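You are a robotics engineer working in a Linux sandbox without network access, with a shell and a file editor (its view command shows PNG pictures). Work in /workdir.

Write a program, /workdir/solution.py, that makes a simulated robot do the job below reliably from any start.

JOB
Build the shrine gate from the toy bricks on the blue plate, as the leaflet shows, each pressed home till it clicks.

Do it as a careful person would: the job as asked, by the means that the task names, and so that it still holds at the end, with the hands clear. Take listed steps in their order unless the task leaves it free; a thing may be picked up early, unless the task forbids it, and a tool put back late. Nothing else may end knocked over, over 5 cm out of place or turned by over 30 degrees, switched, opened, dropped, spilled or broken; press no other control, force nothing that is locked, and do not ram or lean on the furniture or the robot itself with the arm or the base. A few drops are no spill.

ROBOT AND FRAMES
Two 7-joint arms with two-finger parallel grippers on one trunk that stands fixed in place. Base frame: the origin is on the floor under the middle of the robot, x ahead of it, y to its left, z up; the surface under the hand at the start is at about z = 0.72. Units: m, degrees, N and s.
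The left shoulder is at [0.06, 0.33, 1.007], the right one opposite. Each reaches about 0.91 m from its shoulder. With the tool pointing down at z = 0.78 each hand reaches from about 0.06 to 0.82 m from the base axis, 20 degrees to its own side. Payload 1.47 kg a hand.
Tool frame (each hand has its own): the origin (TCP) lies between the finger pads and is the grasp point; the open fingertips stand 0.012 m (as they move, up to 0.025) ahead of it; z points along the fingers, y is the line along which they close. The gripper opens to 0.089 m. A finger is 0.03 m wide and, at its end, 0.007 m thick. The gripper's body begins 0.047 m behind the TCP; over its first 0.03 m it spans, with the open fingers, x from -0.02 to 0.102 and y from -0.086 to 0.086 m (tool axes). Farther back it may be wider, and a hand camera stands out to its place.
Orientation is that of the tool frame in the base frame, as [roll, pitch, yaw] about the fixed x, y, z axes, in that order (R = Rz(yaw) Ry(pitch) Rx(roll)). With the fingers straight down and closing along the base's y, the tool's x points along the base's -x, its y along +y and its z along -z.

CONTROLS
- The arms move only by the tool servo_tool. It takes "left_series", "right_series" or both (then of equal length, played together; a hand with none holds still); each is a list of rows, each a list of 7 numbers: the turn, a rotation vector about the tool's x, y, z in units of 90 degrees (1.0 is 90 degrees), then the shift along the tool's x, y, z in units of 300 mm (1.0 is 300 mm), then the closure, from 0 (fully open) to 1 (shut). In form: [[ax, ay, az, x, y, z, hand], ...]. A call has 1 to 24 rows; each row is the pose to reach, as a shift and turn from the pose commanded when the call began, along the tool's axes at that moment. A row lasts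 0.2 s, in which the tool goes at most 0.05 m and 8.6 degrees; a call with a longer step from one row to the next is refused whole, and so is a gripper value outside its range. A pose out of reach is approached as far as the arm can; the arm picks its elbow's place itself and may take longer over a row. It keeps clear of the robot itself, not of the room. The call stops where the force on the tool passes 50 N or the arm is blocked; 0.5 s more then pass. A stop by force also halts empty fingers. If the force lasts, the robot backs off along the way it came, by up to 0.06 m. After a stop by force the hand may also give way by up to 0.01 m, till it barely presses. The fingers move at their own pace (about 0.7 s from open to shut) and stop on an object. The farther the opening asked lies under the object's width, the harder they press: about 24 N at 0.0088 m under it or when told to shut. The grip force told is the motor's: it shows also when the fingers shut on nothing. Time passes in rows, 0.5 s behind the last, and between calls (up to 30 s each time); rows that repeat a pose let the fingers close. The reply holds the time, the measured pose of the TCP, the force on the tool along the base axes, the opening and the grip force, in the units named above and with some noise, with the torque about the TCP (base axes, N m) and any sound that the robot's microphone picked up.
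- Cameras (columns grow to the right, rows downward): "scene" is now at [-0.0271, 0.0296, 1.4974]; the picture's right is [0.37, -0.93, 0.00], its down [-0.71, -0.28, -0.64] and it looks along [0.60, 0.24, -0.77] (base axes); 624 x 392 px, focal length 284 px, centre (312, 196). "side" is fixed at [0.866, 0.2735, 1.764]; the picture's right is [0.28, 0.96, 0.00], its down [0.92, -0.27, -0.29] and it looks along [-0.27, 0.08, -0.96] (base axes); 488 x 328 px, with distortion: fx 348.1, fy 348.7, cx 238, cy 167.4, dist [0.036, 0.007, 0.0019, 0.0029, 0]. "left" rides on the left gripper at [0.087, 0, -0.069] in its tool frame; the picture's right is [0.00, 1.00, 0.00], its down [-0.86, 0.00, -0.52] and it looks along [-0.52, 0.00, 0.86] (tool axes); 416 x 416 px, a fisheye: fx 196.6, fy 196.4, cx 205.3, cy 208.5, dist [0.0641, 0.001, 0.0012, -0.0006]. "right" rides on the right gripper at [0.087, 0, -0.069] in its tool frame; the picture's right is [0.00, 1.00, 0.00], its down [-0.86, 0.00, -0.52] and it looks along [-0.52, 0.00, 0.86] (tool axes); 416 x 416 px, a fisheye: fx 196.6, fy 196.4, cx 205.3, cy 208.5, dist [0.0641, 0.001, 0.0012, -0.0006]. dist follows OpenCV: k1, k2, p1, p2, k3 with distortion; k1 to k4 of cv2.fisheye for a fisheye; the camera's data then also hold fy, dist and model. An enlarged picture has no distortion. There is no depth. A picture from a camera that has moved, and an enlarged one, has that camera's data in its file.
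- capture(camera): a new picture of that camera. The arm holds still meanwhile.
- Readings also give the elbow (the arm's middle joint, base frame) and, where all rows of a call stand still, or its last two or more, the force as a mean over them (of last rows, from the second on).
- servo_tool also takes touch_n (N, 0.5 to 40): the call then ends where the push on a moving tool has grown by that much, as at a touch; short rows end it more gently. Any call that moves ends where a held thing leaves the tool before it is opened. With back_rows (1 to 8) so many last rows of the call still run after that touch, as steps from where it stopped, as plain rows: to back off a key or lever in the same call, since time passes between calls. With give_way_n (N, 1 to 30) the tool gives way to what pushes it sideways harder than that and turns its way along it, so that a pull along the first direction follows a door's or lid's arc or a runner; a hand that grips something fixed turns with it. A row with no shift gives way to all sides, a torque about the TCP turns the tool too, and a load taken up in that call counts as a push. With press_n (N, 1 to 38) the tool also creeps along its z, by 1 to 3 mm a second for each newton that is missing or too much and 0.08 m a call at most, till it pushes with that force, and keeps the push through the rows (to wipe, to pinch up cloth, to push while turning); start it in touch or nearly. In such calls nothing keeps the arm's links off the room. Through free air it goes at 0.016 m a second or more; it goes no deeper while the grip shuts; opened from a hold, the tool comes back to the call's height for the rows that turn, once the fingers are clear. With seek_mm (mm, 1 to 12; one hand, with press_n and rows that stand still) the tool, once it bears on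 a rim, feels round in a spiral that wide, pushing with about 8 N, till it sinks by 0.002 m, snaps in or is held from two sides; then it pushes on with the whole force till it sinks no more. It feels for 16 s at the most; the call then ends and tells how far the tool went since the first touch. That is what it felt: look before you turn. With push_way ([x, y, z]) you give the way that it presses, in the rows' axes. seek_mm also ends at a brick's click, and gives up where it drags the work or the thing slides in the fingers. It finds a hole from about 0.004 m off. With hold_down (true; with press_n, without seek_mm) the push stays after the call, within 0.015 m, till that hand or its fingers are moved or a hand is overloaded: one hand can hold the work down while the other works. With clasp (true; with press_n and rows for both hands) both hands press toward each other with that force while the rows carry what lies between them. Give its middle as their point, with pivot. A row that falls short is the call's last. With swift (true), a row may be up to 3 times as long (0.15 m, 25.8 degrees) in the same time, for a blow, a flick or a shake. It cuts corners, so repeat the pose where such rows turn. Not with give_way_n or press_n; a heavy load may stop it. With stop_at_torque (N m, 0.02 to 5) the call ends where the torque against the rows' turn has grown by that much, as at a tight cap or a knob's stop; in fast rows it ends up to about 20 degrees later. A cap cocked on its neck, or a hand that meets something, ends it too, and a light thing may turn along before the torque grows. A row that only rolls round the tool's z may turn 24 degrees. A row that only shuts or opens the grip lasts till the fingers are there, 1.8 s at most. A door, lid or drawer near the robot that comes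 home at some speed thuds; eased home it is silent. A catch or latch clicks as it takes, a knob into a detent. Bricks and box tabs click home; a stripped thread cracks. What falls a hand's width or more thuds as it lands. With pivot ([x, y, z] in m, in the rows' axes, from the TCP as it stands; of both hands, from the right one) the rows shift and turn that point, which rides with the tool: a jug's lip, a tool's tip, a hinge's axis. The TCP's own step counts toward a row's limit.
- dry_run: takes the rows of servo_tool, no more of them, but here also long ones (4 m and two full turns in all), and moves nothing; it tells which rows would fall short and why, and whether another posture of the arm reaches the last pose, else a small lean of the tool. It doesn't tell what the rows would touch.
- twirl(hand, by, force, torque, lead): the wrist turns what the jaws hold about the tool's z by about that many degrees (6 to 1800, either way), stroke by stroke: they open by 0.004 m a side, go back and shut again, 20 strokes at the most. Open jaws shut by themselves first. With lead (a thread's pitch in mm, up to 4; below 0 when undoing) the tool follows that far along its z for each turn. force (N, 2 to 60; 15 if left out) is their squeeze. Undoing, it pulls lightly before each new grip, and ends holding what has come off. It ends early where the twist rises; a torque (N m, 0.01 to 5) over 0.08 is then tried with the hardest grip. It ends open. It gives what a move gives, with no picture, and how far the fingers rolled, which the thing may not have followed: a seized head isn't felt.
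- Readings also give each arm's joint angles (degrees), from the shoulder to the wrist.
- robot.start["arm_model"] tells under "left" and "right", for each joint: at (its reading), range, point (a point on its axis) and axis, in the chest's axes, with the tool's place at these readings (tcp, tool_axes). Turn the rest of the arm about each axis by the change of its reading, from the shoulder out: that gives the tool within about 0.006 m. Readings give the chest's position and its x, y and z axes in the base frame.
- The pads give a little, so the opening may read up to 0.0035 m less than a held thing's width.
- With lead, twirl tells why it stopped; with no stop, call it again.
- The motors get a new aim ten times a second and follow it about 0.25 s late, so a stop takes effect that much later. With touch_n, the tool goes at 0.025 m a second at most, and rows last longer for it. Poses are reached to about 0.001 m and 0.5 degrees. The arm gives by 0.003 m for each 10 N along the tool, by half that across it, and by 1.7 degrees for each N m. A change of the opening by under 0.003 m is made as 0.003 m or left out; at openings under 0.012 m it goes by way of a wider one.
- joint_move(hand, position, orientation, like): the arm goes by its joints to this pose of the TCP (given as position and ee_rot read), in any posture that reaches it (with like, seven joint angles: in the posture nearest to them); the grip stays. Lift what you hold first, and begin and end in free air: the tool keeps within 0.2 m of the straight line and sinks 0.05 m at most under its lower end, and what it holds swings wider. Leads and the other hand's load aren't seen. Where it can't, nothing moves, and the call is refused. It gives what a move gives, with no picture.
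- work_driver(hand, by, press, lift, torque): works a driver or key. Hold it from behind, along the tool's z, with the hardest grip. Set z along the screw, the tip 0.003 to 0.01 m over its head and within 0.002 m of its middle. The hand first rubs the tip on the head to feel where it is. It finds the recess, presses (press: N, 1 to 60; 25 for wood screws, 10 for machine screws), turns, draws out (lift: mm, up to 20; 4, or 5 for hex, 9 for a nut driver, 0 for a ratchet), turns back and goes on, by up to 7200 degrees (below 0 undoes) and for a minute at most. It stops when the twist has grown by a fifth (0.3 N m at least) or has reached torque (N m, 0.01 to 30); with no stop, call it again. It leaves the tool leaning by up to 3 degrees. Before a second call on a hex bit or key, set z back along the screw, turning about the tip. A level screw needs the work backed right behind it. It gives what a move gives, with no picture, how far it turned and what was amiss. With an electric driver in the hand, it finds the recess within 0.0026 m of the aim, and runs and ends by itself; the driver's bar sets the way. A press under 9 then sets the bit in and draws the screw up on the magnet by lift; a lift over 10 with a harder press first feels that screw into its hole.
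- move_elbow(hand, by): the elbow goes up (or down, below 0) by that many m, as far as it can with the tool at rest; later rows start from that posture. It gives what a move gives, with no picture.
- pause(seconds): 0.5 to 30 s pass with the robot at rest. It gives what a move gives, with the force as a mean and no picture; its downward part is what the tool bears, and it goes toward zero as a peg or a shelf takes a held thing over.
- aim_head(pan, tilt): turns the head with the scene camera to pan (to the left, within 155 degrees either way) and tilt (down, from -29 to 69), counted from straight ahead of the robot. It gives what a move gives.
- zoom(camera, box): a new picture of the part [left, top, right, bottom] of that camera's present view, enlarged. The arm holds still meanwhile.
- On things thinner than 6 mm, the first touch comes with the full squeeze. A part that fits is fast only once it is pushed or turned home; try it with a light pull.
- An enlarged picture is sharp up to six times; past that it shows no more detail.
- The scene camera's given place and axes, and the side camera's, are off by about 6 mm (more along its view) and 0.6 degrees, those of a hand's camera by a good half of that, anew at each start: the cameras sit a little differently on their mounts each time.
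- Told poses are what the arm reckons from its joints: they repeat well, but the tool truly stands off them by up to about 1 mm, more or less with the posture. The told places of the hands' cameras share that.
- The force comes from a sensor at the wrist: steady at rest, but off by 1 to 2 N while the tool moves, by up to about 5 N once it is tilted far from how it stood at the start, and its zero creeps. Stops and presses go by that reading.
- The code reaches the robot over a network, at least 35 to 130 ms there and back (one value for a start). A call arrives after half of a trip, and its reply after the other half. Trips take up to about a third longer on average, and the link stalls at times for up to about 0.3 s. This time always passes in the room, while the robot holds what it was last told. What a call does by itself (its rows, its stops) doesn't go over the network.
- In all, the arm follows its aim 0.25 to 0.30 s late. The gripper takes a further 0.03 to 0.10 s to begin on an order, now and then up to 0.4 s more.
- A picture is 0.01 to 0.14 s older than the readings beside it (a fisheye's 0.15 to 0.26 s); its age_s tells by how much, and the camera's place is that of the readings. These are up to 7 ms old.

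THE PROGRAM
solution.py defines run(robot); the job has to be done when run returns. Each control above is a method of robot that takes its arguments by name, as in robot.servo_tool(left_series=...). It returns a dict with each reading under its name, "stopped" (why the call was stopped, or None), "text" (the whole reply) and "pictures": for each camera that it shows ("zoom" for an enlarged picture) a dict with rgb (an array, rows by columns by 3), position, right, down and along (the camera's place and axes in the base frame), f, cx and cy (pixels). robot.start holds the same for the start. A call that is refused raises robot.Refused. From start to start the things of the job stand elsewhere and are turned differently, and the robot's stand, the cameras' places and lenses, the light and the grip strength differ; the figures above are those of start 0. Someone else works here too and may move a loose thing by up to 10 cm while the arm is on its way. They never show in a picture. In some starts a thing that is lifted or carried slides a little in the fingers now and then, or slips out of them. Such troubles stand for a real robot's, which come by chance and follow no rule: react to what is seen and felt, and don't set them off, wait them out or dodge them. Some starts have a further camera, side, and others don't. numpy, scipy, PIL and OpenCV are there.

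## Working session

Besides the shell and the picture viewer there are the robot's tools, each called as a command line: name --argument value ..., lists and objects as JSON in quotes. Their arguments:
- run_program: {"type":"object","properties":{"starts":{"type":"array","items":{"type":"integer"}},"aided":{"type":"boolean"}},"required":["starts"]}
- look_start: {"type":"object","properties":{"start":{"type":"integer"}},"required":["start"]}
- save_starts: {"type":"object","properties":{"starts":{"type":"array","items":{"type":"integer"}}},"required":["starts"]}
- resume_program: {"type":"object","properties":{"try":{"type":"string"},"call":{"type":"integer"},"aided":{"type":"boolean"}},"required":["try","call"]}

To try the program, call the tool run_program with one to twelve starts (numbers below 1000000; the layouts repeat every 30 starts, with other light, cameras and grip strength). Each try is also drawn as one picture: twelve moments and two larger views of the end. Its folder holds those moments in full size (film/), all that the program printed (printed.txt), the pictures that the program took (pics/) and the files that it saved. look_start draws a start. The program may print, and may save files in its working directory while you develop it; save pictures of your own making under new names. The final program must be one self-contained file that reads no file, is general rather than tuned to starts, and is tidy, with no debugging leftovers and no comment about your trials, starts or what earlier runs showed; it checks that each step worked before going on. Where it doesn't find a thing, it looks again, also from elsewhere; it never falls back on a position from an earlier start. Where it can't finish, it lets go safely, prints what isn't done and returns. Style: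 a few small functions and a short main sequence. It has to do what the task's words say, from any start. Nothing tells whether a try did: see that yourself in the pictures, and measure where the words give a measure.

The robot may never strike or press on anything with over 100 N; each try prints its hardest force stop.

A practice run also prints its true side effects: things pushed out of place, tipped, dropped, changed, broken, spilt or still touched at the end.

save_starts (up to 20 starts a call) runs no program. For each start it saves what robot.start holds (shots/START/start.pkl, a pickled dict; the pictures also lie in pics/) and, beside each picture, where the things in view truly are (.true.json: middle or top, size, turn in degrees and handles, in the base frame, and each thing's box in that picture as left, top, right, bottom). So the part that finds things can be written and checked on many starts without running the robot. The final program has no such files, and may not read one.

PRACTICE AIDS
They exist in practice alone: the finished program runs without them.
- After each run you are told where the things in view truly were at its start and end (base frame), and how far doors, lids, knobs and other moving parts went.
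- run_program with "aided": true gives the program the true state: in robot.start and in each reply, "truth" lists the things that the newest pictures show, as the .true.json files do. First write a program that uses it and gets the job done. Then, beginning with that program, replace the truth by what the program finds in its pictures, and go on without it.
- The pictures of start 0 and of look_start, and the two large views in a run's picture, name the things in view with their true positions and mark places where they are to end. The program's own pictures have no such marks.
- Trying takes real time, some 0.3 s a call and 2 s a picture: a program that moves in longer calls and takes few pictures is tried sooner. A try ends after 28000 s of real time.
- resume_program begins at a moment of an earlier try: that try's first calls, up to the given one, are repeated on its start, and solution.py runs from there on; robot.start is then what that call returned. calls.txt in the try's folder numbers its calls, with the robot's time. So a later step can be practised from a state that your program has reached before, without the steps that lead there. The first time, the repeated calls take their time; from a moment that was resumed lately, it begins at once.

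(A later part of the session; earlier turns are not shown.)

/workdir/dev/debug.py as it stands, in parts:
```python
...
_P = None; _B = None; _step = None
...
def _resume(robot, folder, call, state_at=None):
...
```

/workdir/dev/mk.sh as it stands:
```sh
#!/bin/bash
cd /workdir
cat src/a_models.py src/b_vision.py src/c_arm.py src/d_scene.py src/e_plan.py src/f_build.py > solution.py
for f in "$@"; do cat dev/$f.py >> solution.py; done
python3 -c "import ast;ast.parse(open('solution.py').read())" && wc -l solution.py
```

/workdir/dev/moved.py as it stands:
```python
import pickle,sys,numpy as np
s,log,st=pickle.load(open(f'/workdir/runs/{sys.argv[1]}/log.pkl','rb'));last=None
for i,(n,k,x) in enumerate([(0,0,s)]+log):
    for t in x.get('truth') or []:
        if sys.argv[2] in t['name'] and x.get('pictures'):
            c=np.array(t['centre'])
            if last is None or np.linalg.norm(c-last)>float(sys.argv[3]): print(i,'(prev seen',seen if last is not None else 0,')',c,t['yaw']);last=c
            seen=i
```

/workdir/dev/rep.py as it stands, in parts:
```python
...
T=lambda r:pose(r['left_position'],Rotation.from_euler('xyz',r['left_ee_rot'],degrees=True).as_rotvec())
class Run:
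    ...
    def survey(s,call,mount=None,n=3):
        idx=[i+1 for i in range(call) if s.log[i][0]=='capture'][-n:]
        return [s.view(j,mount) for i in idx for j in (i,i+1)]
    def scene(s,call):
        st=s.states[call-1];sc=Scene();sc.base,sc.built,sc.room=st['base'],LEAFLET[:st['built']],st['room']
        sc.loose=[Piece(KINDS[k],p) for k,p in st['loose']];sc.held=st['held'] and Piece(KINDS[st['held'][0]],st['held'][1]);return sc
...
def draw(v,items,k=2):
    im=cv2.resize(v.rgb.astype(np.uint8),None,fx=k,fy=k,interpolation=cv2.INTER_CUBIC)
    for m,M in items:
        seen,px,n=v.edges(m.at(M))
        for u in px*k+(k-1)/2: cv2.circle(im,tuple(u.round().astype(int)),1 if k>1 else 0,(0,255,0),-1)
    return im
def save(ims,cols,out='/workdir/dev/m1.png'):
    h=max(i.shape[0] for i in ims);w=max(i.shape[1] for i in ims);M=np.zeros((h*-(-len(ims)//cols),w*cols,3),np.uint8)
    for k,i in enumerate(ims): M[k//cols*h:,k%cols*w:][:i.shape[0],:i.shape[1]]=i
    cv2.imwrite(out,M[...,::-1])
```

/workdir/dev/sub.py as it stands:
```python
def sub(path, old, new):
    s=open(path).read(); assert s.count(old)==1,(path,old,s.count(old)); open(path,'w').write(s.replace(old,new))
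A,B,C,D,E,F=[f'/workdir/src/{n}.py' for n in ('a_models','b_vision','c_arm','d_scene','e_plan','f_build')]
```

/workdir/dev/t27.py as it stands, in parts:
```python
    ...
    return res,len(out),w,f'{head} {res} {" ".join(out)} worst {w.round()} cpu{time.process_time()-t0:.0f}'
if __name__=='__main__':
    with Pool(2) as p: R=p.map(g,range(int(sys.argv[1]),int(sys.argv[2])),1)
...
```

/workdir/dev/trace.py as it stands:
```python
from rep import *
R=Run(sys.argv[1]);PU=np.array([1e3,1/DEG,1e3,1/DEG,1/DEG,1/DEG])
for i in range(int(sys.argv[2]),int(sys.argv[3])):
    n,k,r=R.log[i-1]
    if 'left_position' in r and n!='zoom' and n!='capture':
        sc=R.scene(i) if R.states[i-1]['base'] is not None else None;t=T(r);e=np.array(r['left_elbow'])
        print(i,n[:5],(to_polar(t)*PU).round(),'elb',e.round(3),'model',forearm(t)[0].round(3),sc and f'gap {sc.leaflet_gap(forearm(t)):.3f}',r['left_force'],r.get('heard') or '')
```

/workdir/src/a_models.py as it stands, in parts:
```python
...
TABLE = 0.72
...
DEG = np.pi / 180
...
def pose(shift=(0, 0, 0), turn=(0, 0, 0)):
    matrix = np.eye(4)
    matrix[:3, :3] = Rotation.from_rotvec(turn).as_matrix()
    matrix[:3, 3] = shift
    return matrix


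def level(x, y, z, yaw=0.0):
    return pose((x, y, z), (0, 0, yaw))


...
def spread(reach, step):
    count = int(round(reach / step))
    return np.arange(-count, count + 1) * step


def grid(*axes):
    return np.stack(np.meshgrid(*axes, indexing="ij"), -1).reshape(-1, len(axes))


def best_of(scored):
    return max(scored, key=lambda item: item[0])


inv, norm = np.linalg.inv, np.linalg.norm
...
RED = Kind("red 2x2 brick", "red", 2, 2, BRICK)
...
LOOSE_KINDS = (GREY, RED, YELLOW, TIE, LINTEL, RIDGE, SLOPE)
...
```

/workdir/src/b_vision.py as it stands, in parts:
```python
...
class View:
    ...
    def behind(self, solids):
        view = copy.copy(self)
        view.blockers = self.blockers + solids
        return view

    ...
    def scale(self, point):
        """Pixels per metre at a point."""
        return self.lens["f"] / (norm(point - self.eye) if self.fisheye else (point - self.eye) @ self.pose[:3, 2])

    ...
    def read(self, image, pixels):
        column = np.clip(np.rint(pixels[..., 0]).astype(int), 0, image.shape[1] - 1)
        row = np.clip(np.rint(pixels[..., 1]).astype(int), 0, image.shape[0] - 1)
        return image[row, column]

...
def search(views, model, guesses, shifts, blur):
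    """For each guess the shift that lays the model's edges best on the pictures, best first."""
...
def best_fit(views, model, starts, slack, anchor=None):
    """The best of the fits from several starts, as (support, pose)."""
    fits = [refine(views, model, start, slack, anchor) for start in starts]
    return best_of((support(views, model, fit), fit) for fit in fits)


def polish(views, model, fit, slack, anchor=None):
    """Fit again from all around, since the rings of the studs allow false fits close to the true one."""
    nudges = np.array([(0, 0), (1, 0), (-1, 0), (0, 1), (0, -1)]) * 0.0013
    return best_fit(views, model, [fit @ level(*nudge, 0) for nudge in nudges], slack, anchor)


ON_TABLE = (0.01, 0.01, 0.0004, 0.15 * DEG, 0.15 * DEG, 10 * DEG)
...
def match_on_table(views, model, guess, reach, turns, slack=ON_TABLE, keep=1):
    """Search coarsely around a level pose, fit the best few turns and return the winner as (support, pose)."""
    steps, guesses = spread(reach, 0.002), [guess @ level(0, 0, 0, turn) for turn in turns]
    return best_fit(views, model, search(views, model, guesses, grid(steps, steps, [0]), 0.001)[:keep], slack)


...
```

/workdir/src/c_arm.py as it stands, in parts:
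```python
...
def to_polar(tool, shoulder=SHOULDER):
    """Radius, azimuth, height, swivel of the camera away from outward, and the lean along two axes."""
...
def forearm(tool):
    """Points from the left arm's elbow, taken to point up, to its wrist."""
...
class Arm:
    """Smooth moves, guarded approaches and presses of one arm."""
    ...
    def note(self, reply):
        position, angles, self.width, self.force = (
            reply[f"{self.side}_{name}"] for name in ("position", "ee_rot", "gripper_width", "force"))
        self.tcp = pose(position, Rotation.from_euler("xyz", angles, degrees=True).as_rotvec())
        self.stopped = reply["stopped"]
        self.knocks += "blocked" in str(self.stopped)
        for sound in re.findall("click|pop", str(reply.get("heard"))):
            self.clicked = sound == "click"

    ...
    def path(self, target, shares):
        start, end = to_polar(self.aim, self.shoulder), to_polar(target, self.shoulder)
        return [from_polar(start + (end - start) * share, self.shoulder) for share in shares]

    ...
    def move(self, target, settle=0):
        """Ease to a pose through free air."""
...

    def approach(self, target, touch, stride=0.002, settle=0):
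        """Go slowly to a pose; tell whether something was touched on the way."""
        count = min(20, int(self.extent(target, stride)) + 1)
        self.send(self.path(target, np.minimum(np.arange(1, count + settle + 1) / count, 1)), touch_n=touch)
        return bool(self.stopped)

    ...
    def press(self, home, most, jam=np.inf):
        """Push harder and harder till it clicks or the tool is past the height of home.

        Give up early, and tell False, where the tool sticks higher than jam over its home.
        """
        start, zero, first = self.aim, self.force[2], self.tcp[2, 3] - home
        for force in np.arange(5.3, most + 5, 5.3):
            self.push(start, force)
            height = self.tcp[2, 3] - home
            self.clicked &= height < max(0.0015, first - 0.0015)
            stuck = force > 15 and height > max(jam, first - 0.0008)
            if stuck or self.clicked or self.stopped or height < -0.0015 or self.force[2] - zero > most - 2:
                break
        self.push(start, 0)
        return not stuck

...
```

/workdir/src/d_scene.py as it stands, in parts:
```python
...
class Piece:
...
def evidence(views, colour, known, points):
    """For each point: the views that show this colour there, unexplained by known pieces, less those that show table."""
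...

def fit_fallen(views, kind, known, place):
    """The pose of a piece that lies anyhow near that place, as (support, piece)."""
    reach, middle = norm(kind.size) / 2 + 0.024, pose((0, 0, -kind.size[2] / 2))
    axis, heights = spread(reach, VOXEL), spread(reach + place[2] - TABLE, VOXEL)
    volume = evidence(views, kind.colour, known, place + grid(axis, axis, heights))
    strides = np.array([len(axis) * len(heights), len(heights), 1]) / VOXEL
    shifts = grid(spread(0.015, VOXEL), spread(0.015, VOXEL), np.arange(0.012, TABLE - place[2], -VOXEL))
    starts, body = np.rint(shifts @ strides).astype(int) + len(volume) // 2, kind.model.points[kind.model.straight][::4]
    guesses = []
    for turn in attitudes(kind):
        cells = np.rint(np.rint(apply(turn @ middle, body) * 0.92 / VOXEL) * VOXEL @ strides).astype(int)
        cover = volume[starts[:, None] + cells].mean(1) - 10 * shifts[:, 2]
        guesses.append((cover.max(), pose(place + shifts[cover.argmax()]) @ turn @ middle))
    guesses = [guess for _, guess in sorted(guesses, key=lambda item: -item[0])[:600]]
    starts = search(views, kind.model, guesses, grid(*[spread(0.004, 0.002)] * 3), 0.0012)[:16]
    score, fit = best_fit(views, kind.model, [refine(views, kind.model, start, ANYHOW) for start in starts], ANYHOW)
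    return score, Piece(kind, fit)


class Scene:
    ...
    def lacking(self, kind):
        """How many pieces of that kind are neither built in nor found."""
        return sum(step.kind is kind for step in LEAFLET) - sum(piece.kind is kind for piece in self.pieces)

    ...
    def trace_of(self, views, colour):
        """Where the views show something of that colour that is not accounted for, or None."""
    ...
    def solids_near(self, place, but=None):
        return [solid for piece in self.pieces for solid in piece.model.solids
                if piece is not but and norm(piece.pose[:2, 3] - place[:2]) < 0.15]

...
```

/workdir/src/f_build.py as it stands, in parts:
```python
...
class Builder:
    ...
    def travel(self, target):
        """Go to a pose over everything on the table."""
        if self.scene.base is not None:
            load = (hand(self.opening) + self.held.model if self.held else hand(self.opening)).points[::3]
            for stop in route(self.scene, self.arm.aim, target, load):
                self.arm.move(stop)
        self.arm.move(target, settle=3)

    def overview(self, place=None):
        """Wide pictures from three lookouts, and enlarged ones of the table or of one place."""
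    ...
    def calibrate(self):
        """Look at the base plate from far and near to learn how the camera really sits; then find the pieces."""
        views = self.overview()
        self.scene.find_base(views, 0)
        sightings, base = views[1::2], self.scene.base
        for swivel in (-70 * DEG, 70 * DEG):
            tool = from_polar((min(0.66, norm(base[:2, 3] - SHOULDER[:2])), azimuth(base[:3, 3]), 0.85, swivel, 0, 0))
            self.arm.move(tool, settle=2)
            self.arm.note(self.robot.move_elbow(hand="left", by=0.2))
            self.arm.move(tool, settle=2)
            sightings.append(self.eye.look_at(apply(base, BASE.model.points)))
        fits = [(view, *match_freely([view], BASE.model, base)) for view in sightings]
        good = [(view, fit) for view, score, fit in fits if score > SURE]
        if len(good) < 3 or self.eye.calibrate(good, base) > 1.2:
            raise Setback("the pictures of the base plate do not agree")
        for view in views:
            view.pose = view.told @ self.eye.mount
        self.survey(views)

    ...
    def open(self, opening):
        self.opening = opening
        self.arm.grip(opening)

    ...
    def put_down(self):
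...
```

```bash
cd /workdir && python3 dev/trace.py 027_start109 49 86 | cut -c1-125; python3 dev/moved.py 025_start105 leaflet 0.002;  python3 dev/moved.py 027_start109 leaflet 0.002
```

```text
50 servo [ 580.   24. 1031.   -0.    0.  -12.] elb [0.16 0.37 1.29] model [0.16 0.37 1.29] gap 0.288 [-0.3, -0.1, -0.1] 
51 servo [724.  20. 797.  77.  -0.  -2.] elb [0.34 0.42 1.07] model [0.33 0.43 1.08] gap 0.102 [-0.1, 0.0, 0.2] 
53 servo [725.  20. 777.  77.  -0.  -2.] elb [0.34 0.42 1.06] model [0.33 0.43 1.07] gap 0.095 [0.0, 0.3, 0.3] 
54 servo [725.  20. 746.  77.  -0.  -2.] elb [0.34 0.42 1.05] model [0.34 0.43 1.05] gap 0.083 [-0.2, 0.1, 0.0] 
55 servo [725.  20. 746.  77.  -0.  -2.] elb [0.34 0.42 1.05] model [0.34 0.43 1.05] gap 0.082 [-0.3, 0.1, 0.0] 
56 servo [725.  20. 796.  77.  -0.  -2.] elb [0.34 0.42 1.07] model [0.33 0.43 1.07] gap 0.098 [-0.4, 0.1, -0.2] 
57 servo [692.  25. 790.  69.  -0.  -1.] elb [0.32 0.42 1.12] model [0.31 0.45 1.13] gap 0.139 [-0.3, -0.5, 0.0] 
58 servo [660.  30. 789.  60.  -0.   0.] elb [0.3  0.43 1.16] model [0.28 0.46 1.16] gap 0.148 [-0.1, 0.1, 0.0] 
59 servo [660.  30. 781.  60.  -0.   0.] elb [0.3  0.43 1.15] model [0.28 0.46 1.16] gap 0.144 [-0.3, 0.1, 0.0] 
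60 servo [661.  30. 747.  60.   0.  -0.] elb [0.31 0.43 1.14] model [0.29 0.46 1.14] gap 0.127 [-0.2, 0.3, 0.7] 
61 servo [660.  30. 747.  60.   0.  -0.] elb [0.31 0.43 1.14] model [0.29 0.46 1.14] gap 0.128 [-0.2, 0.2, -0.1] 
62 servo [659.  30. 796.  60.   0.  -0.] elb [0.3  0.43 1.16] model [0.28 0.46 1.16] gap 0.152 [-0.3, 0.1, -0.2] 
63 servo [660.  30. 796.  60.   0.  -0.] elb [0.3  0.43 1.16] model [0.28 0.46 1.16] gap 0.152 [-0.3, 0.2, -0.2] 
64 servo [506.  11. 799.  82. -11.   5.] elb [0.23 0.35 1.25] model [0.22 0.38 1.25] gap 0.176 [-0.2, 0.2, -0.1] 
66 servo [505.  10. 780.  79. -11.   6.] elb [0.24 0.35 1.24] model [0.23 0.38 1.24] gap 0.170 [0.1, 0.3, 0.0] 
67 servo [502.  10. 750.  79. -11.   6.] elb [0.25 0.35 1.23] model [0.25 0.38 1.23] gap 0.157 [0.1, 0.2, 0.1] 
68 servo [502.  10. 750.  79. -11.   6.] elb [0.25 0.35 1.23] model [0.25 0.38 1.24] gap 0.157 [0.1, 0.3, 0.5] 
69 servo [501.  10. 800.  79. -11.   6.] elb [0.23 0.35 1.25] model [0.22 0.37 1.25] gap 0.179 [-0.2, 0.3, -0.4] 
70 servo [580. -15. 800.  24. -22. -25.] elb [0.24 0.35 1.24] model [0.24 0.31 1.25] gap 0.165 [0.0, 0.2, -0.1] 
71 servo [660. -39. 800. -30. -33. -56.] elb [0.34 0.41 1.04] model [0.26 0.2  1.19] gap 0.141 [-0.2, -0.7, -0.2] 
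72 servo [661. -39. 784. -30. -33. -56.] elb [0.35 0.41 1.03] model [0.27 0.2  1.18] gap 0.135 [0.3, -0.1, 0.0] 
73 servo [662. -39. 782. -31. -33. -56.] elb [0.35 0.41 1.02] model [0.27 0.2  1.18] gap 0.134 [0.3, -0.1, -0.1] 
74 servo [662. -39. 783. -31. -33. -56.] elb [0.35 0.41 1.02] model [0.27 0.2  1.18] gap 0.135 [0.2, 0.2, -0.1] 
75 servo [622. -37. 802. -33. -35. -55.] elb [0.33 0.45 1.04] model [0.26 0.22 1.21] gap 0.157 [0.3, 0.0, -0.2] 
76 servo [ 579.  -24. 1030.    0.    0.  -12.] elb [0.16 0.3  1.28] model [0.15 0.29 1.29] gap 0.299 [-0.2, 0.3, -0.4] 
77 servo [ 579.  -24. 1030.    0.    0.  -12.] elb [0.16 0.3  1.28] model [0.15 0.29 1.29] gap 0.299 [-0.2, 0.3, -0.4] 
80 servo [ 580.    0. 1031.    0.    0.  -12.] elb [0.17 0.34 1.28] model [0.17 0.33 1.29] gap 0.293 [-0.3, 0.2, -0.3] 
83 servo [ 580.   24. 1031.   -0.   -0.  -12.] elb [0.15 0.37 1.29] model [0.15 0.37 1.29] gap 0.288 [-0.3, 0.0, -0.3] 
0 (prev seen 0 ) [0.37  0.546 0.866] 158.0
60 (prev seen 55 ) [0.396 0.676 0.865] -174.0
263 (prev seen 256 ) [0.398 0.682 0.864] -173.0
315 (prev seen 308 ) [0.4   0.688 0.863] -171.0
530 (prev seen 515 ) [0.405 0.682 0.853] -167.0
0 (prev seen 0 ) [0.359 0.517 0.853] 74.0
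84 (prev seen 65 ) [0.328 0.551 0.853] 76.0
```

```bash
cd /workdir && cat > dev/t33.py <<'EOF'
from rep import *
import glob,os
PU=np.array([1e3,1/DEG,1e3,1/DEG,1/DEG,1/DEG]);rows=[]
for d in sorted(sum((glob.glob('/workdir/runs/'+a) for a in sys.argv[1:]),[])):
    if not os.path.exists(d+'/log.pkl'): continue
    R=Run(os.path.basename(d));last=-9
    for i,(n,k,r) in enumerate(R.log):
        if n=='servo_tool' and 'left_series' in k and i>8:
            t=T(r);p=to_polar(t)*PU;e=np.array(r['left_elbow']);m=forearm(t)[0];rows.append((*p,m[2]-e[2],norm(m-e)))
            if (m[2]-e[2]>.03 or np.hypot(*p[4:])>40):
                if i-last>6: print(d[-12:],i+1,p.round(),'dz %.3f d %.3f'%rows[-1][-2:],np.round(r['left_joint angles'][2:]))
                last=i
rows=np.array(rows);v=np.hypot(rows[:,4],rows[:,5])<15
print('upright: dz pct',np.percentile(rows[v,6],[50,90,99,100])*1e3,'d',np.percentile(rows[v,7],[50,90,99,100])*1e3)
EOF
python3 dev/t33.py '02[3457]*' '018*'
```

```text
s/018_start7 14 [575.  -0. 850. -70.   0.   0.] dz 0.038 d 0.127 [ 56.  98. -39.  62. -46.]
s/023_start2 177 [470.   3. 806. -60. -25.  43.] dz 0.000 d 0.012 [  9.  73.  11. 102. -69.]
s/023_start2 281 [468.   2. 809. -30. -42.  36.] dz -0.002 d 0.005 [  3.  81.  27.  99. -52.]
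s/023_start2 417 [ 586.   10.  819. -119.  -53.   22.] dz 0.006 d 0.033 [  28.   52.   20.   98. -133.]
s/023_start2 440 [ 583.   11.  815. -120.  -53.   22.] dz 0.007 d 0.033 [  28.   52.   19.   98. -134.]
s/023_start2 479 [ 585.   10.  813. -122.  -54.   23.] dz 0.002 d 0.020 [  21.   49.   26.  100. -138.]
s/023_start3 181 [619.  21. 855.  -0.   0. -51.] dz 0.001 d 0.006 [  5. 131.   5. -30.  -6.]
s/023_start3 258 [540.  22. 912.  -0.   0. -47.] dz 0.000 d 0.002 [  5. 147.   3. -20.  -3.]
s/023_start3 424 [651. -15. 816.   0.  50.   0.] dz -0.000 d 0.008 [ -9.  64. -41.  78.  31.]
s/023_start8 14 [603.  -3. 850. -70.  -0.  -0.] dz 0.030 d 0.109 [ 49.  91. -35.  63. -49.]
s/023_start8 135 [470. -24. 808.  60. -37.  21.] dz 0.008 d 0.060 [ 30. 100.  14.  75.  43.]
s/023_start8 348 [619.  22. 897.   0.   3. -50.] dz 0.002 d 0.032 [-22. 131.  -8. -22.  12.]
s/023_start8 379 [610.  27. 798.  60.  62. -36.] dz 0.107 d 0.221 [-64. 108. -24.  28. 118.]
s/023_start9 359 [649.   7. 838. -75. -52.   5.] dz 0.001 d 0.019 [ 18.  54.  32.  85. -97.]
s/023_start9 387 [541.  20. 787.  45.  36. -27.] dz -0.001 d 0.041 [-28. 123. -70.  29. 121.]
/024_start11 14 [633.   1. 849. -70.  -0.  -0.] dz 0.039 d 0.114 [ 52.  80. -41.  69. -48.]
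025_start104 14 [633.   3. 850. -70.  -0.  -0.] dz 0.046 d 0.125 [ 56.  80. -45.  70. -46.]
025_start105 53 [567.  16. 844. -32.  44.   3.] dz -0.002 d 0.021 [  5.  90. -46.  77.   5.]
025_start105 199 [ 520.   33. 1070.   80.   47.  -17.] dz -0.002 d 0.009 [ -6. 108. -52.  76. 116.]
025_start105 513 [512.  22. 848.  46.  46. -39.] dz -0.010 d 0.023 [ -1. 133. -93.  52. 140.]
025_start105 556 [454. -13. 801. -17.   0.   0.] dz 0.044 d 0.156 [ 69. 128. -46.  48.  15.]
025_start105 603 [597.   9. 865. -33.   0.   0.] dz 0.044 d 0.132 [ 59.  91. -42.  67.  -8.]
025_start105 685 [626. -12. 801. -86.   0.  -0.] dz 0.062 d 0.150 [ 60.  84. -53.  68. -58.]
025_start105 763 [556.  -2. 903. -94.   0.  -0.] dz 0.048 d 0.147 [ 69. 100. -41.  69. -67.]
025_start106 14 [586.   6. 850. -70.  -0.  -0.] dz 0.057 d 0.154 [ 64.  94. -47.  67. -42.]
025_start108 14 [572.   2. 850. -70.  -0.   0.] dz 0.054 d 0.152 [ 63.  98. -45.  65. -42.]
025_start111 14 [636.   1. 850. -70.  -0.  -0.] dz 0.052 d 0.132 [ 59.  79. -48.  72. -46.]
025_start112 14 [620.   1. 850. -70.   0.   0.] dz 0.054 d 0.140 [ 61.  84. -48.  71. -44.]
025_start114 14 [615.   0. 850. -70.  -0.  -0.] dz 0.040 d 0.121 [ 54.  86. -41.  66. -47.]
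027_start104 14 [633.   3. 850. -70.  -0.  -0.] dz 0.045 d 0.124 [ 56.  80. -44.  70. -47.]
027_start109 71 [660. -39. 800. -30. -33. -56.] dz 0.149 d 0.269 [ 70. 117.  12. -19. -94.]
027_start109 121 [660. -39. 793. -60. -37. -22.] dz 0.071 d 0.165 [ 57.  96. -12.  30. -73.]
027_start122 14 [616.  -1. 850. -70.   0.   0.] dz 0.062 d 0.151 [ 64.  85. -51.  72. -42.]
027_start123 14 [611.   1. 850. -70.  -0.  -0.] dz 0.064 d 0.155 [ 65.  87. -51.  72. -42.]
027_start124 14 [636.   4. 850. -70.  -0.  -0.] dz 0.049 d 0.128 [ 58.  79. -47.  71. -46.]
027_start145 14 [631.  -1. 849. -70.   0.  -0.] dz 0.055 d 0.137 [ 61.  80. -49.  73. -45.]
027_start146 11 [ 580.  -24. 1029.    0.    0.  -12.] dz 0.044 d 0.142 [ 83.  95. -41.  71.  25.]
027_start149 14 [593.   2. 850. -70.  -0.  -0.] dz 0.048 d 0.139 [ 59.  93. -44.  65. -44.]
upright: dz pct [ 2.17  7.15 33.9  81.39] d [ 26.28  51.38 108.85 183.32]
```

```bash
cd /workdir && python3 - <<'EOF'
import sys;sys.path.insert(0,'dev')
from sub import *
sub(C,'''        position, angles, self.width, self.force = (
            reply[f"{self.side}_{name}"] for name in ("position", "ee_rot", "gripper_width", "force"))''',
'''        position, angles, self.width, self.force, self.elbow = (
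            reply[f"{self.side}_{name}"] for name in ("position", "ee_rot", "gripper_width", "force", "elbow"))''')
sub(C,'''    def approach(self''','''    def swing(self, target, settle=0):
        """Move a long way, in stages where the tool's lean changes, and raise the elbow whenever it has sunk."""
        stages = int(norm(to_polar(target)[4:] - to_polar(self.aim)[4:]) / (15 * DEG)) + 1
        for stage in self.path(target, np.arange(1, stages + 1) / stages):
            self.move(stage, settle)
            if self.elbow[2] < forearm(self.tcp)[0, 2] - 0.012:
                self.note(self.robot.move_elbow(hand=self.side, by=0.2))
                self.move(stage, settle)

    def approach(self''')
sub(C,'np.arange(5.3, most + 5, 5.3)','np.r_[5.3:27:5.3, 29.5:most + 5:2.5]')
sub(F,'''                self.arm.move(stop)
        self.arm.move(target, settle=3)''','''                self.arm.swing(stop)
        self.arm.swing(target, settle=3)''')
sub(F,'''            self.arm.move(tool, settle=2)
            self.arm.note(self.robot.move_elbow(hand="left", by=0.2))
            self.arm.move(tool, settle=2)
''','''            self.arm.swing(tool, settle=3)
''')
EOF
cat > dev/x_elb.py <<'EOF'

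def _run(robot):
    b = _resume(robot, 'runs/027_start109', 69)
    s0 = Arm.note
    def note(s, r):
        s0(s, r); print(_P.n, _P.log[-1][0][:6], (to_polar(s.tcp) * _PU).round(), np.round(s.elbow, 2), 'dz %.3f' % (forearm(s.tcp)[0, 2] - s.elbow[2]), np.round(r['left_joint angles'][2:]), r['time'])
    Arm.note = note
    b.put_down(); b.overview()
EOF
dev/mk.sh debug x_elb; grep -n "_run" dev/debug.py
```

```text
1426 solution.py
103:_run = run
109:    try: _run(_P)
```

resume_program --try "runs/027_start109" --call 69 --aided true

```text
start 109: the program ran to its end; ended at 275 s after 25 calls; force stops 0; side effects: none; picture: runs/028_start109/film.png
truly, at the start (base frame, m): blue base plate middle [0.64, 0.325, 0.725], turned 92.0 degrees; grey two-by-two brick middle [0.651, 0.567, 0.732], turned -70.0 degrees; grey two-by-two brick middle [0.661, -0.014, 0.732], turned -128.0 degrees; red two-by-two brick middle [0.554, 0.409, 0.732], turned -91.0 degrees; red two-by-two brick middle [0.55, 0.618, 0.732], turned -68.0 degrees; red two-by-two brick middle [0.551, 0.36, 0.732], turned -97.0 degrees; red two-by-two brick middle [0.502, 0.197, 0.732], turned -99.0 degrees; red two-by-eight building plate middle [0.456, 0.074, 0.725], turned -92.0 degrees; yellow two-by-two brick middle [0.566, 0.476, 0.732], turned -92.0 degrees; red two-by-two brick middle [0.734, 0.413, 0.732], turned -122.0 degrees; red two-by-two brick middle [0.637, 0.494, 0.732], turned 71.0 degrees; red two-by-eight brick middle [0.752, 0.142, 0.732], turned 52.0 degrees; black two-by-four brick middle [0.554, 0.273, 0.732], turned -93.0 degrees; black two-by-three sloped brick middle [0.586, 0.093, 0.732], turned -63.0 degrees; black two-by-three sloped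 brick middle [0.741, 0.586, 0.732], turned 98.0 degrees; leaflet middle [0.359, 0.517, 0.853], turned 74.0 degrees
truly, at the end (base frame, m): blue base plate middle [0.64, 0.325, 0.725], turned 92.0 degrees; grey two-by-two brick middle [0.651, 0.567, 0.732], turned -70.0 degrees; grey two-by-two brick middle [0.661, -0.014, 0.732], turned -128.0 degrees; red two-by-two brick middle [0.579, -0.099, 0.736], turned -70.0 degrees; red two-by-two brick middle [0.55, 0.618, 0.732], turned -68.0 degrees; red two-by-two brick middle [0.551, 0.36, 0.732], turned -97.0 degrees; red two-by-two brick middle [0.502, 0.197, 0.732], turned -99.0 degrees; red two-by-eight building plate middle [0.456, 0.074, 0.725], turned -92.0 degrees; yellow two-by-two brick middle [0.566, 0.476, 0.732], turned -92.0 degrees; red two-by-two brick middle [0.734, 0.413, 0.732], turned -122.0 degrees; red two-by-two brick middle [0.637, 0.494, 0.732], turned 71.0 degrees; red two-by-eight brick middle [0.752, 0.142, 0.732], turned 52.0 degrees; black two-by-four brick middle [0.554, 0.273, 0.732], turned -93.0 degrees; black two-by-three sloped brick middle [0.586, 0.093, 0.732], turned -63.0 degrees; black two-by-three sloped brick middle [0.632, 0.666, 0.732], turned 90.0 degrees; leaflet middle [0.359, 0.517, 0.853], turned 74.0 degrees
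70 servo_ [533.  -0. 801.  57. -16.  -7.] [0.22 0.34 1.26] dz -0.000 [  1. 118.  27.  36.  31.] 235.8
71 servo_ [565. -10. 800.  35. -20. -19.] [0.23 0.34 1.25] dz -0.000 [ 17. 120.  39.  23.  -4.] 238.1
72 servo_ [597. -20. 801.  14. -24. -32.] [0.26 0.37 1.22] dz 0.013 [ 43. 120.  51.   6. -46.] 240.4
73 move_e [597. -20. 801.  14. -24. -32.] [0.25 0.31 1.24] dz -0.003 [ 18. 116.  74.  18. -60.] 241.8
74 servo_ [597. -20. 800.  14. -24. -32.] [0.25 0.31 1.24] dz -0.002 [ 18. 116.  74.  18. -60.] 242.9
75 servo_ [628. -29. 800.  -8. -28. -44.] [0.27 0.31 1.22] dz -0.001 [  29.  110.  102.   17. -116.] 245.2
76 servo_ [660. -39. 800. -30. -33. -56.] [0.29 0.28 1.19] dz -0.004 [  29.  106.  118.   28. -159.] 247.6
77 servo_ [660. -39. 781. -30. -32. -56.] [0.29 0.28 1.18] dz -0.005 [  28.  105.  120.   29. -162.] 249.3
78 servo_ [661. -39. 748. -30. -32. -57.] [0.31 0.27 1.16] dz -0.005 [  26.  103.  122.   31. -165.] 253.8
79 servo_ [661. -39. 748. -30. -32. -57.] [0.31 0.27 1.16] dz -0.005 [  26.  103.  122.   31. -165.] 254.9
80 servo_ [621. -37. 769. -32. -34. -55.] [0.29 0.29 1.19] dz -0.008 [  26.  113.  120.   35. -165.] 256.2
81 servo_ [621. -37. 784. -32. -34. -55.] [0.28 0.29 1.2 ] dz -0.008 [  26.  114.  120.   34. -163.] 257.4
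82 servo_ [611. -34. 842. -24. -26. -44.] [0.23 0.29 1.25] dz -0.003 [  29.  116.  101.   17. -127.] 259.1
83 servo_ [600. -30. 900. -16. -17. -34.] [0.18 0.28 1.28] dz -0.001 [ 16. 121.  52.  17. -65.] 260.8
84 servo_ [591. -27. 965.  -8.  -9. -23.] [0.15 0.29 1.29] dz -0.000 [  2. 114.  16.  35. -22.] 263.1
85 servo_ [ 580.  -24. 1030.    0.   -0.  -12.] [0.16 0.29 1.29] dz -0.000 [-2. 97.  1. 60. -0.] 265.4
86 servo_ [ 580.  -24. 1030.    0.   -0.  -12.] [0.16 0.29 1.29] dz -0.000 [-2. 97.  1. 60. -0.] 266.7
89 servo_ [ 580.    0. 1030.   -0.   -0.  -12.] [0.16 0.32 1.29] dz 0.000 [-12.  97.   3.  60.  -2.] 270.8
92 servo_ [ 580.   24. 1030.   -0.   -0.  -12.] [0.16 0.36 1.29] dz 0.001 [-23.  97.   5.  61.  -4.] 274.7
```

```bash
cd /workdir && grep -E "find_pieces|add_fallen|calibrate|trace_of" runs/027_start109/dbg.txt | cut -c1-60,330-480 | head -12; grep -E "find_pieces" runs/027*/dbg.txt | sed 's/:.*\[\([0-9, ]*\)\] cpu.*/ \1/' | cut -c10-; cat > /tmp/v.py <<'EOF'
import sys;sys.path.insert(0,'/workdir/dev')
from rep import *
R=Run('027_start109');vs=R.survey(31);v0=R.survey(13)
P=level(0.554,0.409,TABLE,-91*DEG)
save([draw(v,[],1) for v in (v0[1],v0[3],vs[1],vs[3])],2)
for views in (v0,vs): print([round(match_on_table([v],RED.model,P,.004,[0])[0],2) for v in views],[v.rgb.shape for v in views[:2]],[round(v.scale(P[:3,3])) for v in views])
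EOF
python3 /tmp/v.py
```

```text
[22 46s] calibrate rms 0.47 [-2.47 -1.9  -2.64 -0.03 -0.05  
[22 46s] find_pieces black2x3slope(0.741,0.587,97) red2x2bri(0.553,0.273,87) [37, 44, 37, 61, 56, 62, 40, 54, 57, 58, 52, 51, 61, 39, 62, 36, 62, 54] cpu 9.1
[22 46s] trace_of red [0.56 0.39 0.75] [] cpu 1.1
[31 80s] trace_of red [0.55 0.39 0.75] [] cpu 1.5
[31 80s] add_fallen True 44 [] cpu 85.1
[31 80s] trace_of red [0.55 0.36 0.74] [] cpu 1.3
[40 120s] trace_of red [0.55 0.36 0.74] [] cpu 1.6
[40 120s] add_fallen True 64 [] cpu 80.4
[40 120s] trace_of red [0.47 0.07 0.75] [] cpu 1.2
[49 160s] trace_of red [0.47 0.07 0.75] [] cpu 1.8
[49 160s] add_fallen True 61 [] cpu 59.9
[85 260s] find_pieces grey2x2brick(0.651,0.568,20) red2x2bri(0.554,0.273,87) [48, 36, 61, 56, 61, 41, 62, 41, 55, 59, 57, 54, 50, 62, 37, 64, 56] cpu 11.4
start104/dbg.txt 72, 47, 75, 77, 75, 72, 61, 74, 71, 76, 70, 74, 64, 71, 75, 71, 73
start104/dbg.txt 71, 52, 75, 78, 77, 73, 69, 55, 70, 74, 69, 69, 63, 73, 80, 75, 75
start104/dbg.txt 73, 47, 74, 78, 75, 72, 62, 74, 69, 74, 64, 49, 75
start107/dbg.txt 44, 77, 66, 50, 77, 74, 72, 73, 47, 72, 75, 72, 73, 66, 78, 46, 75, 71, 76
start109/dbg.txt 37, 44, 37, 61, 56, 62, 40, 54, 57, 58, 52, 51, 61, 39, 62, 36, 62, 54
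start109/dbg.txt 48, 36, 61, 56, 61, 41, 62, 41, 55, 59, 57, 54, 50, 62, 37, 64, 56
start109/dbg.txt 50, 38, 62, 58, 60, 62, 61, 40, 55, 59, 59, 54, 53, 60, 60, 55
start122/dbg.txt 36, 63, 48, 71, 73, 71, 76, 73, 72, 42, 69, 70, 67, 64, 72, 41, 68, 72, 67
start123/dbg.txt 59, 41, 70, 71, 63, 68, 67, 42, 62, 70, 67, 67, 59, 70, 47, 73, 66, 68
start123/dbg.txt 71, 66, 67, 59, 43, 67, 76, 46, 47
start124/dbg.txt 68, 42, 72, 75, 72, 71, 74, 55, 68, 78, 71, 41, 72, 67, 61, 78, 72, 68
start124/dbg.txt 54, 45, 74, 72, 46, 66, 41, 70, 67, 65, 73, 40, 73
start143/dbg.txt 54, 40, 60, 57, 58, 59, 42, 56, 56, 63, 60, 55, 47, 62, 32, 66, 57, 61
start145/dbg.txt 56, 42, 68, 68, 64, 64, 65, 63, 47, 63, 69, 61, 57, 70, 70, 65, 67
start145/dbg.txt 61, 67, 46, 63, 60, 58, 67, 67
start146/dbg.txt 38, 64, 47, 73, 71, 73, 72, 71, 71, 46, 66, 71, 68, 62, 74, 40, 75, 66, 69
start146/dbg.txt 38, 64, 49, 76, 73, 53, 66, 69, 69, 67, 68, 72, 72
start146/dbg.txt 41, 44, 65, 70, 69, 65, 43, 71, 75
start147/dbg.txt 62, 42, 68, 70, 70, 69, 63, 73, 46, 67, 66, 63, 60, 72, 72, 67, 63
start147/dbg.txt 65, 68, 63, 57, 65, 40, 70
start148/dbg.txt 72, 50, 74, 73, 76, 76, 77, 77, 46, 73, 76, 71, 65, 76, 74, 73, 77
start148/dbg.txt 69, 56, 75, 70, 72, 57, 70, 71, 73, 77, 69, 70, 65, 73, 50, 77
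start149/dbg.txt 71, 73, 75, 63, 43, 77, 71, 49, 72, 77, 73, 71, 61, 41, 77, 45, 75, 72, 75
[np.float64(0.54), np.float64(0.56), np.float64(0.58), np.float64(0.74), np.float64(0.53), np.float64(0.59)] [(416, 416, 3), (416, 416, 3)] [435, 649, 452, 900, 368, 618]
[np.float64(0.55), np.float64(0.78), np.float64(0.51), np.float64(0.83), np.float64(0.57), np.float64(0.82)] [(416, 416, 3), (416, 416, 3)] [368, 1390, 451, 1982, 435, 1524]
```

View /workdir/dev/m1.png

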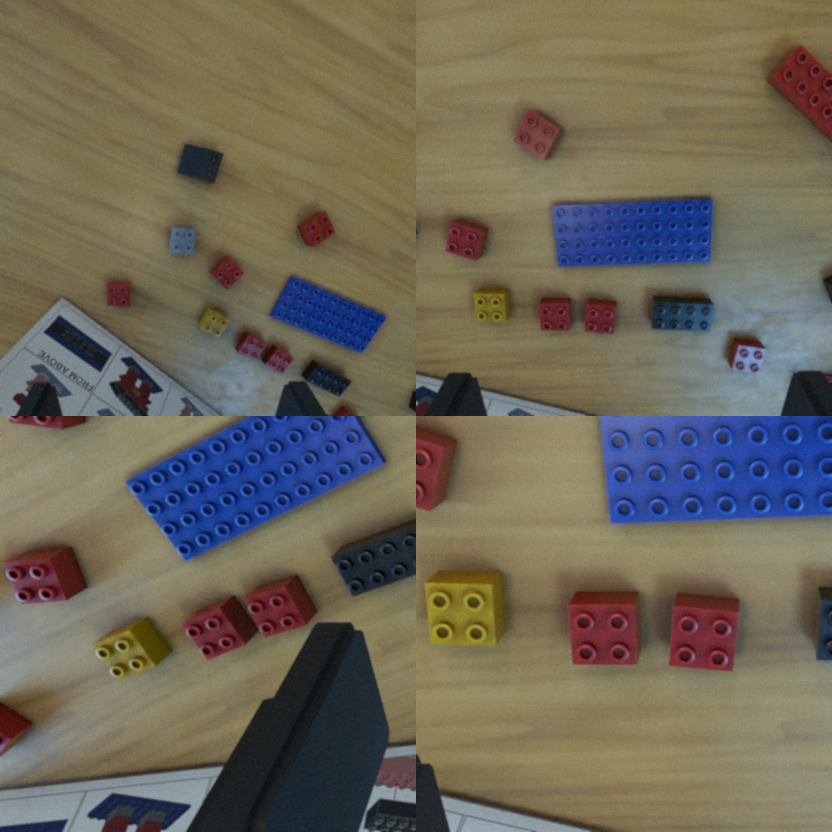

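```bash
cd /workdir && python3 - <<'EOF'
import sys;sys.path.insert(0,'dev')
from sub import *
sub(D,'''def fit_fallen(views''','''def fit_standing(views, kind, known, place):
    """The pose of a piece that stands near that place, where the views show its colour, as (support, piece)."""
    shifts = grid(spread(0.036, 0.002), spread(0.036, 0.002), [0])
    votes = evidence(views, kind.colour, known, shifts + (*place[:2], TABLE + kind.height / 2))
    guesses = [level(*place[:2], TABLE, yaw) for yaw in np.arange(0, 2 * np.pi / kind.symmetry, 0.008 / kind.length)]
    starts = search(views, kind.model, guesses, shifts[votes >= votes.max() - 1], 0.001)[:4]
    score, fit = best_fit(views, kind.model, starts, ON_TABLE)
    return score, Piece(kind, fit)


def fit_fallen(views''')
EOF
cat > dev/t34.py <<'EOF'
from rep import *
import glob,os,re
from multiprocessing import Pool
def f(a):
    name,call,line=a;R=Run(name);sc=R.scene(call);views=R.survey(call);tr=R.log[call-1][2].get('truth')
    kind=[k for k in LOOSE_KINDS if k.name.replace(' ','') in line][0];t=time.process_time()
    kinds=[k for k in LOOSE_KINDS if k.colour==kind.colour and sc.lacking(k)]
    place=sc.trace_of(views,kind.colour)
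    if place is None or not kinds: return f'{name} {call} none'
    views=[v.behind(sc.solids_near(place)) for v in views]
    s,p=best_of(fit_standing(views,k,sc.pieces,place) for k in kinds)
    near=min(tr,key=lambda u:norm(np.subtract(u['centre'][:2],p.pose[:2,3]))) if tr else None
    return f"{name[:3]}{name[9:]:>4} {call} was {line[:34]:34} {line[-2:]} | standing {s:.2f} {p.kind.name:15} | true {near['name'][-18:]} tilt {near.get('tilt')} z{near['centre'][2]} d{norm(np.subtract(near['centre'][:2],p.pose[:2,3]))*1e3:.0f} cpu{time.process_time()-t:.0f}"
if __name__=='__main__':
    jobs=[]
    for d in sorted(sum((glob.glob('/workdir/runs/'+a) for a in sys.argv[1:]),[])):
        jobs+=[(os.path.basename(d),int(m[1]),m[2]) for m in re.finditer(r'^fallen (\d+) (.*)$',open(d+'/dbg.txt').read(),re.M)][:4]
    with Pool(2) as p:
        for r in p.imap(f,jobs): print(r,flush=True)
EOF
timeout 560 python3 dev/t34.py '023*' '025*' '027*'
```

```text
023   2 168 was red2x2brick(0.591,0.225,z0.736,up[ 70 | standing 0.36 red 2x2 brick   | true d two-by-two brick tilt 90 z0.736 d3 cpu8
023   2 272 was yellow2x2brick(0.419,0.328,z0.737, 74 | standing 0.36 yellow 2x2 brick | true w two-by-two brick tilt 90 z0.736 d4 cpu8
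023   2 414 was red2x8brick(0.612,0.320,z0.744,up[ 69 | standing 0.42 red 2x8 brick   | true two-by-eight brick tilt 180 z0.732 d1 cpu13
023   2 437 was red2x8brick(0.612,0.320,z0.744,up[ 69 | standing 0.47 red 2x8 brick   | true two-by-eight brick tilt 180 z0.732 d0 cpu14
023   3 413 was red2x8brick(0.761,0.299,z0.736,up[ 76 | standing 0.35 red 2x8 brick   | true two-by-eight brick tilt 90 z0.736 d4 cpu17
023   8 127 was red2x2brick(0.618,0.237,z0.750,up[ 70 | standing 0.37 red 2x2 brick   | true d two-by-two brick tilt 1 z0.742 d5 cpu7
023   8 158 was red2x2brick(0.464,0.121,z0.737,up[ 71 | standing 0.29 red 2x2 brick   | true d two-by-two brick tilt 90 z0.736 d10 cpu5
023   8 371 was red2x2brick(0.691,0.661,z0.736,up[ 70 | standing 0.38 red 2x2 brick   | true d two-by-two brick tilt 90 z0.736 d5 cpu4
023   8 468 was red2x8brick(0.717,0.253,z0.733,up[ 53 | standing 0.45 red 2x8 brick   | true two-by-eight brick tilt 180 z0.732 d0 cpu17
023   9 198 was red2x2brick(0.645,0.282,z0.750,up[ 78 | standing 0.35 red 2x2 brick   | true y two-by-two brick tilt 0 z0.738 d33 cpu5
023   9 230 was black2x4brick(0.532,0.264,-91) 67  67 | standing 0.68 black 2x4 brick | true  two-by-four brick tilt 0 z0.732 d1 cpu8
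023   9 356 was red2x8plate(0.714,0.315,z0.730,up[ 78 | standing 0.42 red 2x8 plate   | true ght building plate tilt 180 z0.725 d2 cpu17
023   9 385 was red2x8plate(0.583,0.567,z0.727,up[ 63 | standing 0.42 red 2x8 plate   | true ght building plate tilt 180 z0.725 d3 cpu18
025 105 32 was yellow2x2brick(0.562,0.597,z0.733, 41 | standing 0.34 yellow 2x2 brick | true w two-by-two brick tilt 0 z0.732 d9 cpu5
025 105 41 was black2x4brick(0.673,0.205,83) 73   73 | standing 0.40 black 2x4 brick | true  two-by-four brick tilt 0 z0.732 d6 cpu7
025 105 50 was grey2x2brick(0.598,0.529,z0.766,up 42 | standing 0.75 grey 2x2 brick  | true y two-by-two brick tilt 0 z0.732 d1 cpu5
025 105 77 was yellow2x2brick(0.552,0.576,z0.734, 49 | standing 0.29 yellow 2x2 brick | true w two-by-two brick tilt 0 z0.732 d14 cpu6
025 109 31 was red2x2brick(0.553,0.407,z0.719,up[ 44 | standing 0.60 red 2x2 brick   | true d two-by-two brick tilt 0 z0.732 d0 cpu14
025 109 40 was red2x2brick(0.551,0.360,-97) 61    61 | standing 0.61 red 2x2 brick   | true d two-by-two brick tilt 0 z0.732 d0 cpu10
025 109 49 was red2x8plate(0.455,0.074,-92) 60    60 | standing 0.46 red 2x8 plate   | true ght building plate tilt 0 z0.725 d1 cpu7
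025 109 80 was red2x8plate(0.455,0.074,-92) 56    56 | standing 0.42 red 2x8 plate   | true ght building plate tilt 0 z0.725 d2 cpu6
027 104 207 was black2x3slope(0.598,0.725,66) 79   79 | standing 0.47 black 2x3 slope | true three sloped brick tilt 0 z0.732 d4 cpu8
027 109 31 was red2x2brick(0.554,0.410,z0.740,up[ 44 | standing 0.64 red 2x2 brick   | true d two-by-two brick tilt 0 z0.732 d0 cpu15
027 109 40 was red2x2brick(0.551,0.360,-7) 64     64 | standing 0.64 red 2x2 brick   | true d two-by-two brick tilt 0 z0.732 d0 cpu9
027 109 49 was red2x8plate(0.456,0.074,-92) 61    61 | standing 0.61 red 2x8 plate   | true ght building plate tilt 0 z0.725 d1 cpu11
027 109 94 was red2x2brick(0.608,-0.039,z0.738,up 61 | standing 0.41 red 2x2 brick   | true d two-by-two brick tilt 90 z0.736 d5 cpu13
027 123 284 was red2x8brick(0.577,-0.088,-39) 58   58 | standing 0.57 red 2x8 brick   | true two-by-eight brick tilt 0 z0.732 d1 cpu16
027 147 277 was red2x8brick(0.682,0.094,10) 59     59 | standing 0.59 red 2x8 brick   | true two-by-eight brick tilt 0 z0.732 d1 cpu14
```

```bash
cd /workdir && python3 - <<'EOF'
import sys;sys.path.insert(0,'dev')
from sub import *
sub(D,'votes >= votes.max() - 1], 0.001)[:4]','votes >= votes.max() - 3], 0.001)[:4]')
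sub(D,'''    score, fit = best_fit(views, kind.model, starts, ON_TABLE)
''','''    score, fit = polish(views, kind.model, best_fit(views, kind.model, starts, ON_TABLE)[1], ON_TABLE)
''')
EOF
timeout 560 python3 dev/t34.py '023*' '025*' '027*' | cut -c1-14,52-
```

```text
023   2 168 wa70 | standing 0.37 red 2x2 brick   | true d two-by-two brick tilt 90 z0.736 d3 cpu8
023   2 272 wa74 | standing 0.41 yellow 2x2 brick | true w two-by-two brick tilt 90 z0.736 d4 cpu8
023   2 414 wa69 | standing 0.47 red 2x8 brick   | true two-by-eight brick tilt 180 z0.732 d2 cpu19
023   2 437 wa69 | standing 0.48 red 2x8 brick   | true two-by-eight brick tilt 180 z0.732 d0 cpu19
023   3 413 wa76 | standing 0.36 red 2x8 brick   | true two-by-eight brick tilt 90 z0.736 d4 cpu19
023   8 127 wa70 | standing 0.42 red 2x2 brick   | true d two-by-two brick tilt 1 z0.742 d6 cpu8
023   8 158 wa71 | standing 0.31 red 2x2 brick   | true d two-by-two brick tilt 90 z0.736 d10 cpu5
023   8 371 wa70 | standing 0.39 red 2x2 brick   | true d two-by-two brick tilt 90 z0.736 d6 cpu5
023   8 468 wa53 | standing 0.45 red 2x8 brick   | true two-by-eight brick tilt 180 z0.732 d0 cpu18
023   9 198 wa78 | standing 0.41 red 2x2 brick   | true d two-by-two brick tilt 1 z0.761 d18 cpu7
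023   9 230 wa67 | standing 0.68 black 2x4 brick | true  two-by-four brick tilt 0 z0.732 d1 cpu11
023   9 356 wa78 | standing 0.50 red 2x8 plate   | true ght building plate tilt 180 z0.725 d1 cpu15
023   9 385 wa63 | standing 0.44 red 2x8 plate   | true ght building plate tilt 180 z0.725 d3 cpu16
025 105 32 was1 | standing 0.45 yellow 2x2 brick | true w two-by-two brick tilt 0 z0.732 d1 cpu6
025 105 41 was3 | standing 0.74 black 2x4 brick | true  two-by-four brick tilt 0 z0.732 d1 cpu10
025 105 50 was2 | standing 0.75 grey 2x2 brick  | true y two-by-two brick tilt 0 z0.732 d1 cpu4
025 105 77 was9 | standing 0.40 yellow 2x2 brick | true w two-by-two brick tilt 0 z0.732 d1 cpu6
025 109 31 was4 | standing 0.60 red 2x2 brick   | true d two-by-two brick tilt 0 z0.732 d0 cpu15
025 109 40 was1 | standing 0.61 red 2x2 brick   | true d two-by-two brick tilt 0 z0.732 d0 cpu11
025 109 49 was0 | standing 0.61 red 2x8 plate   | true ght building plate tilt 0 z0.725 d1 cpu12
025 109 80 was6 | standing 0.56 red 2x8 plate   | true ght building plate tilt 0 z0.725 d1 cpu12
027 104 207 wa79 | standing 0.79 black 2x3 slope | true three sloped brick tilt 0 z0.732 d1 cpu6
027 109 31 was4 | standing 0.64 red 2x2 brick   | true d two-by-two brick tilt 0 z0.732 d0 cpu15
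027 109 40 was4 | standing 0.64 red 2x2 brick   | true d two-by-two brick tilt 0 z0.732 d0 cpu11
027 109 49 was1 | standing 0.61 red 2x8 plate   | true ght building plate tilt 0 z0.725 d1 cpu14
027 109 94 was1 | standing 0.41 red 2x2 brick   | true d two-by-two brick tilt 90 z0.736 d5 cpu11
027 123 284 wa58 | standing 0.58 red 2x8 brick   | true two-by-eight brick tilt 0 z0.732 d1 cpu19
027 147 277 wa59 | standing 0.60 red 2x8 brick   | true two-by-eight brick tilt 0 z0.732 d1 cpu15
```

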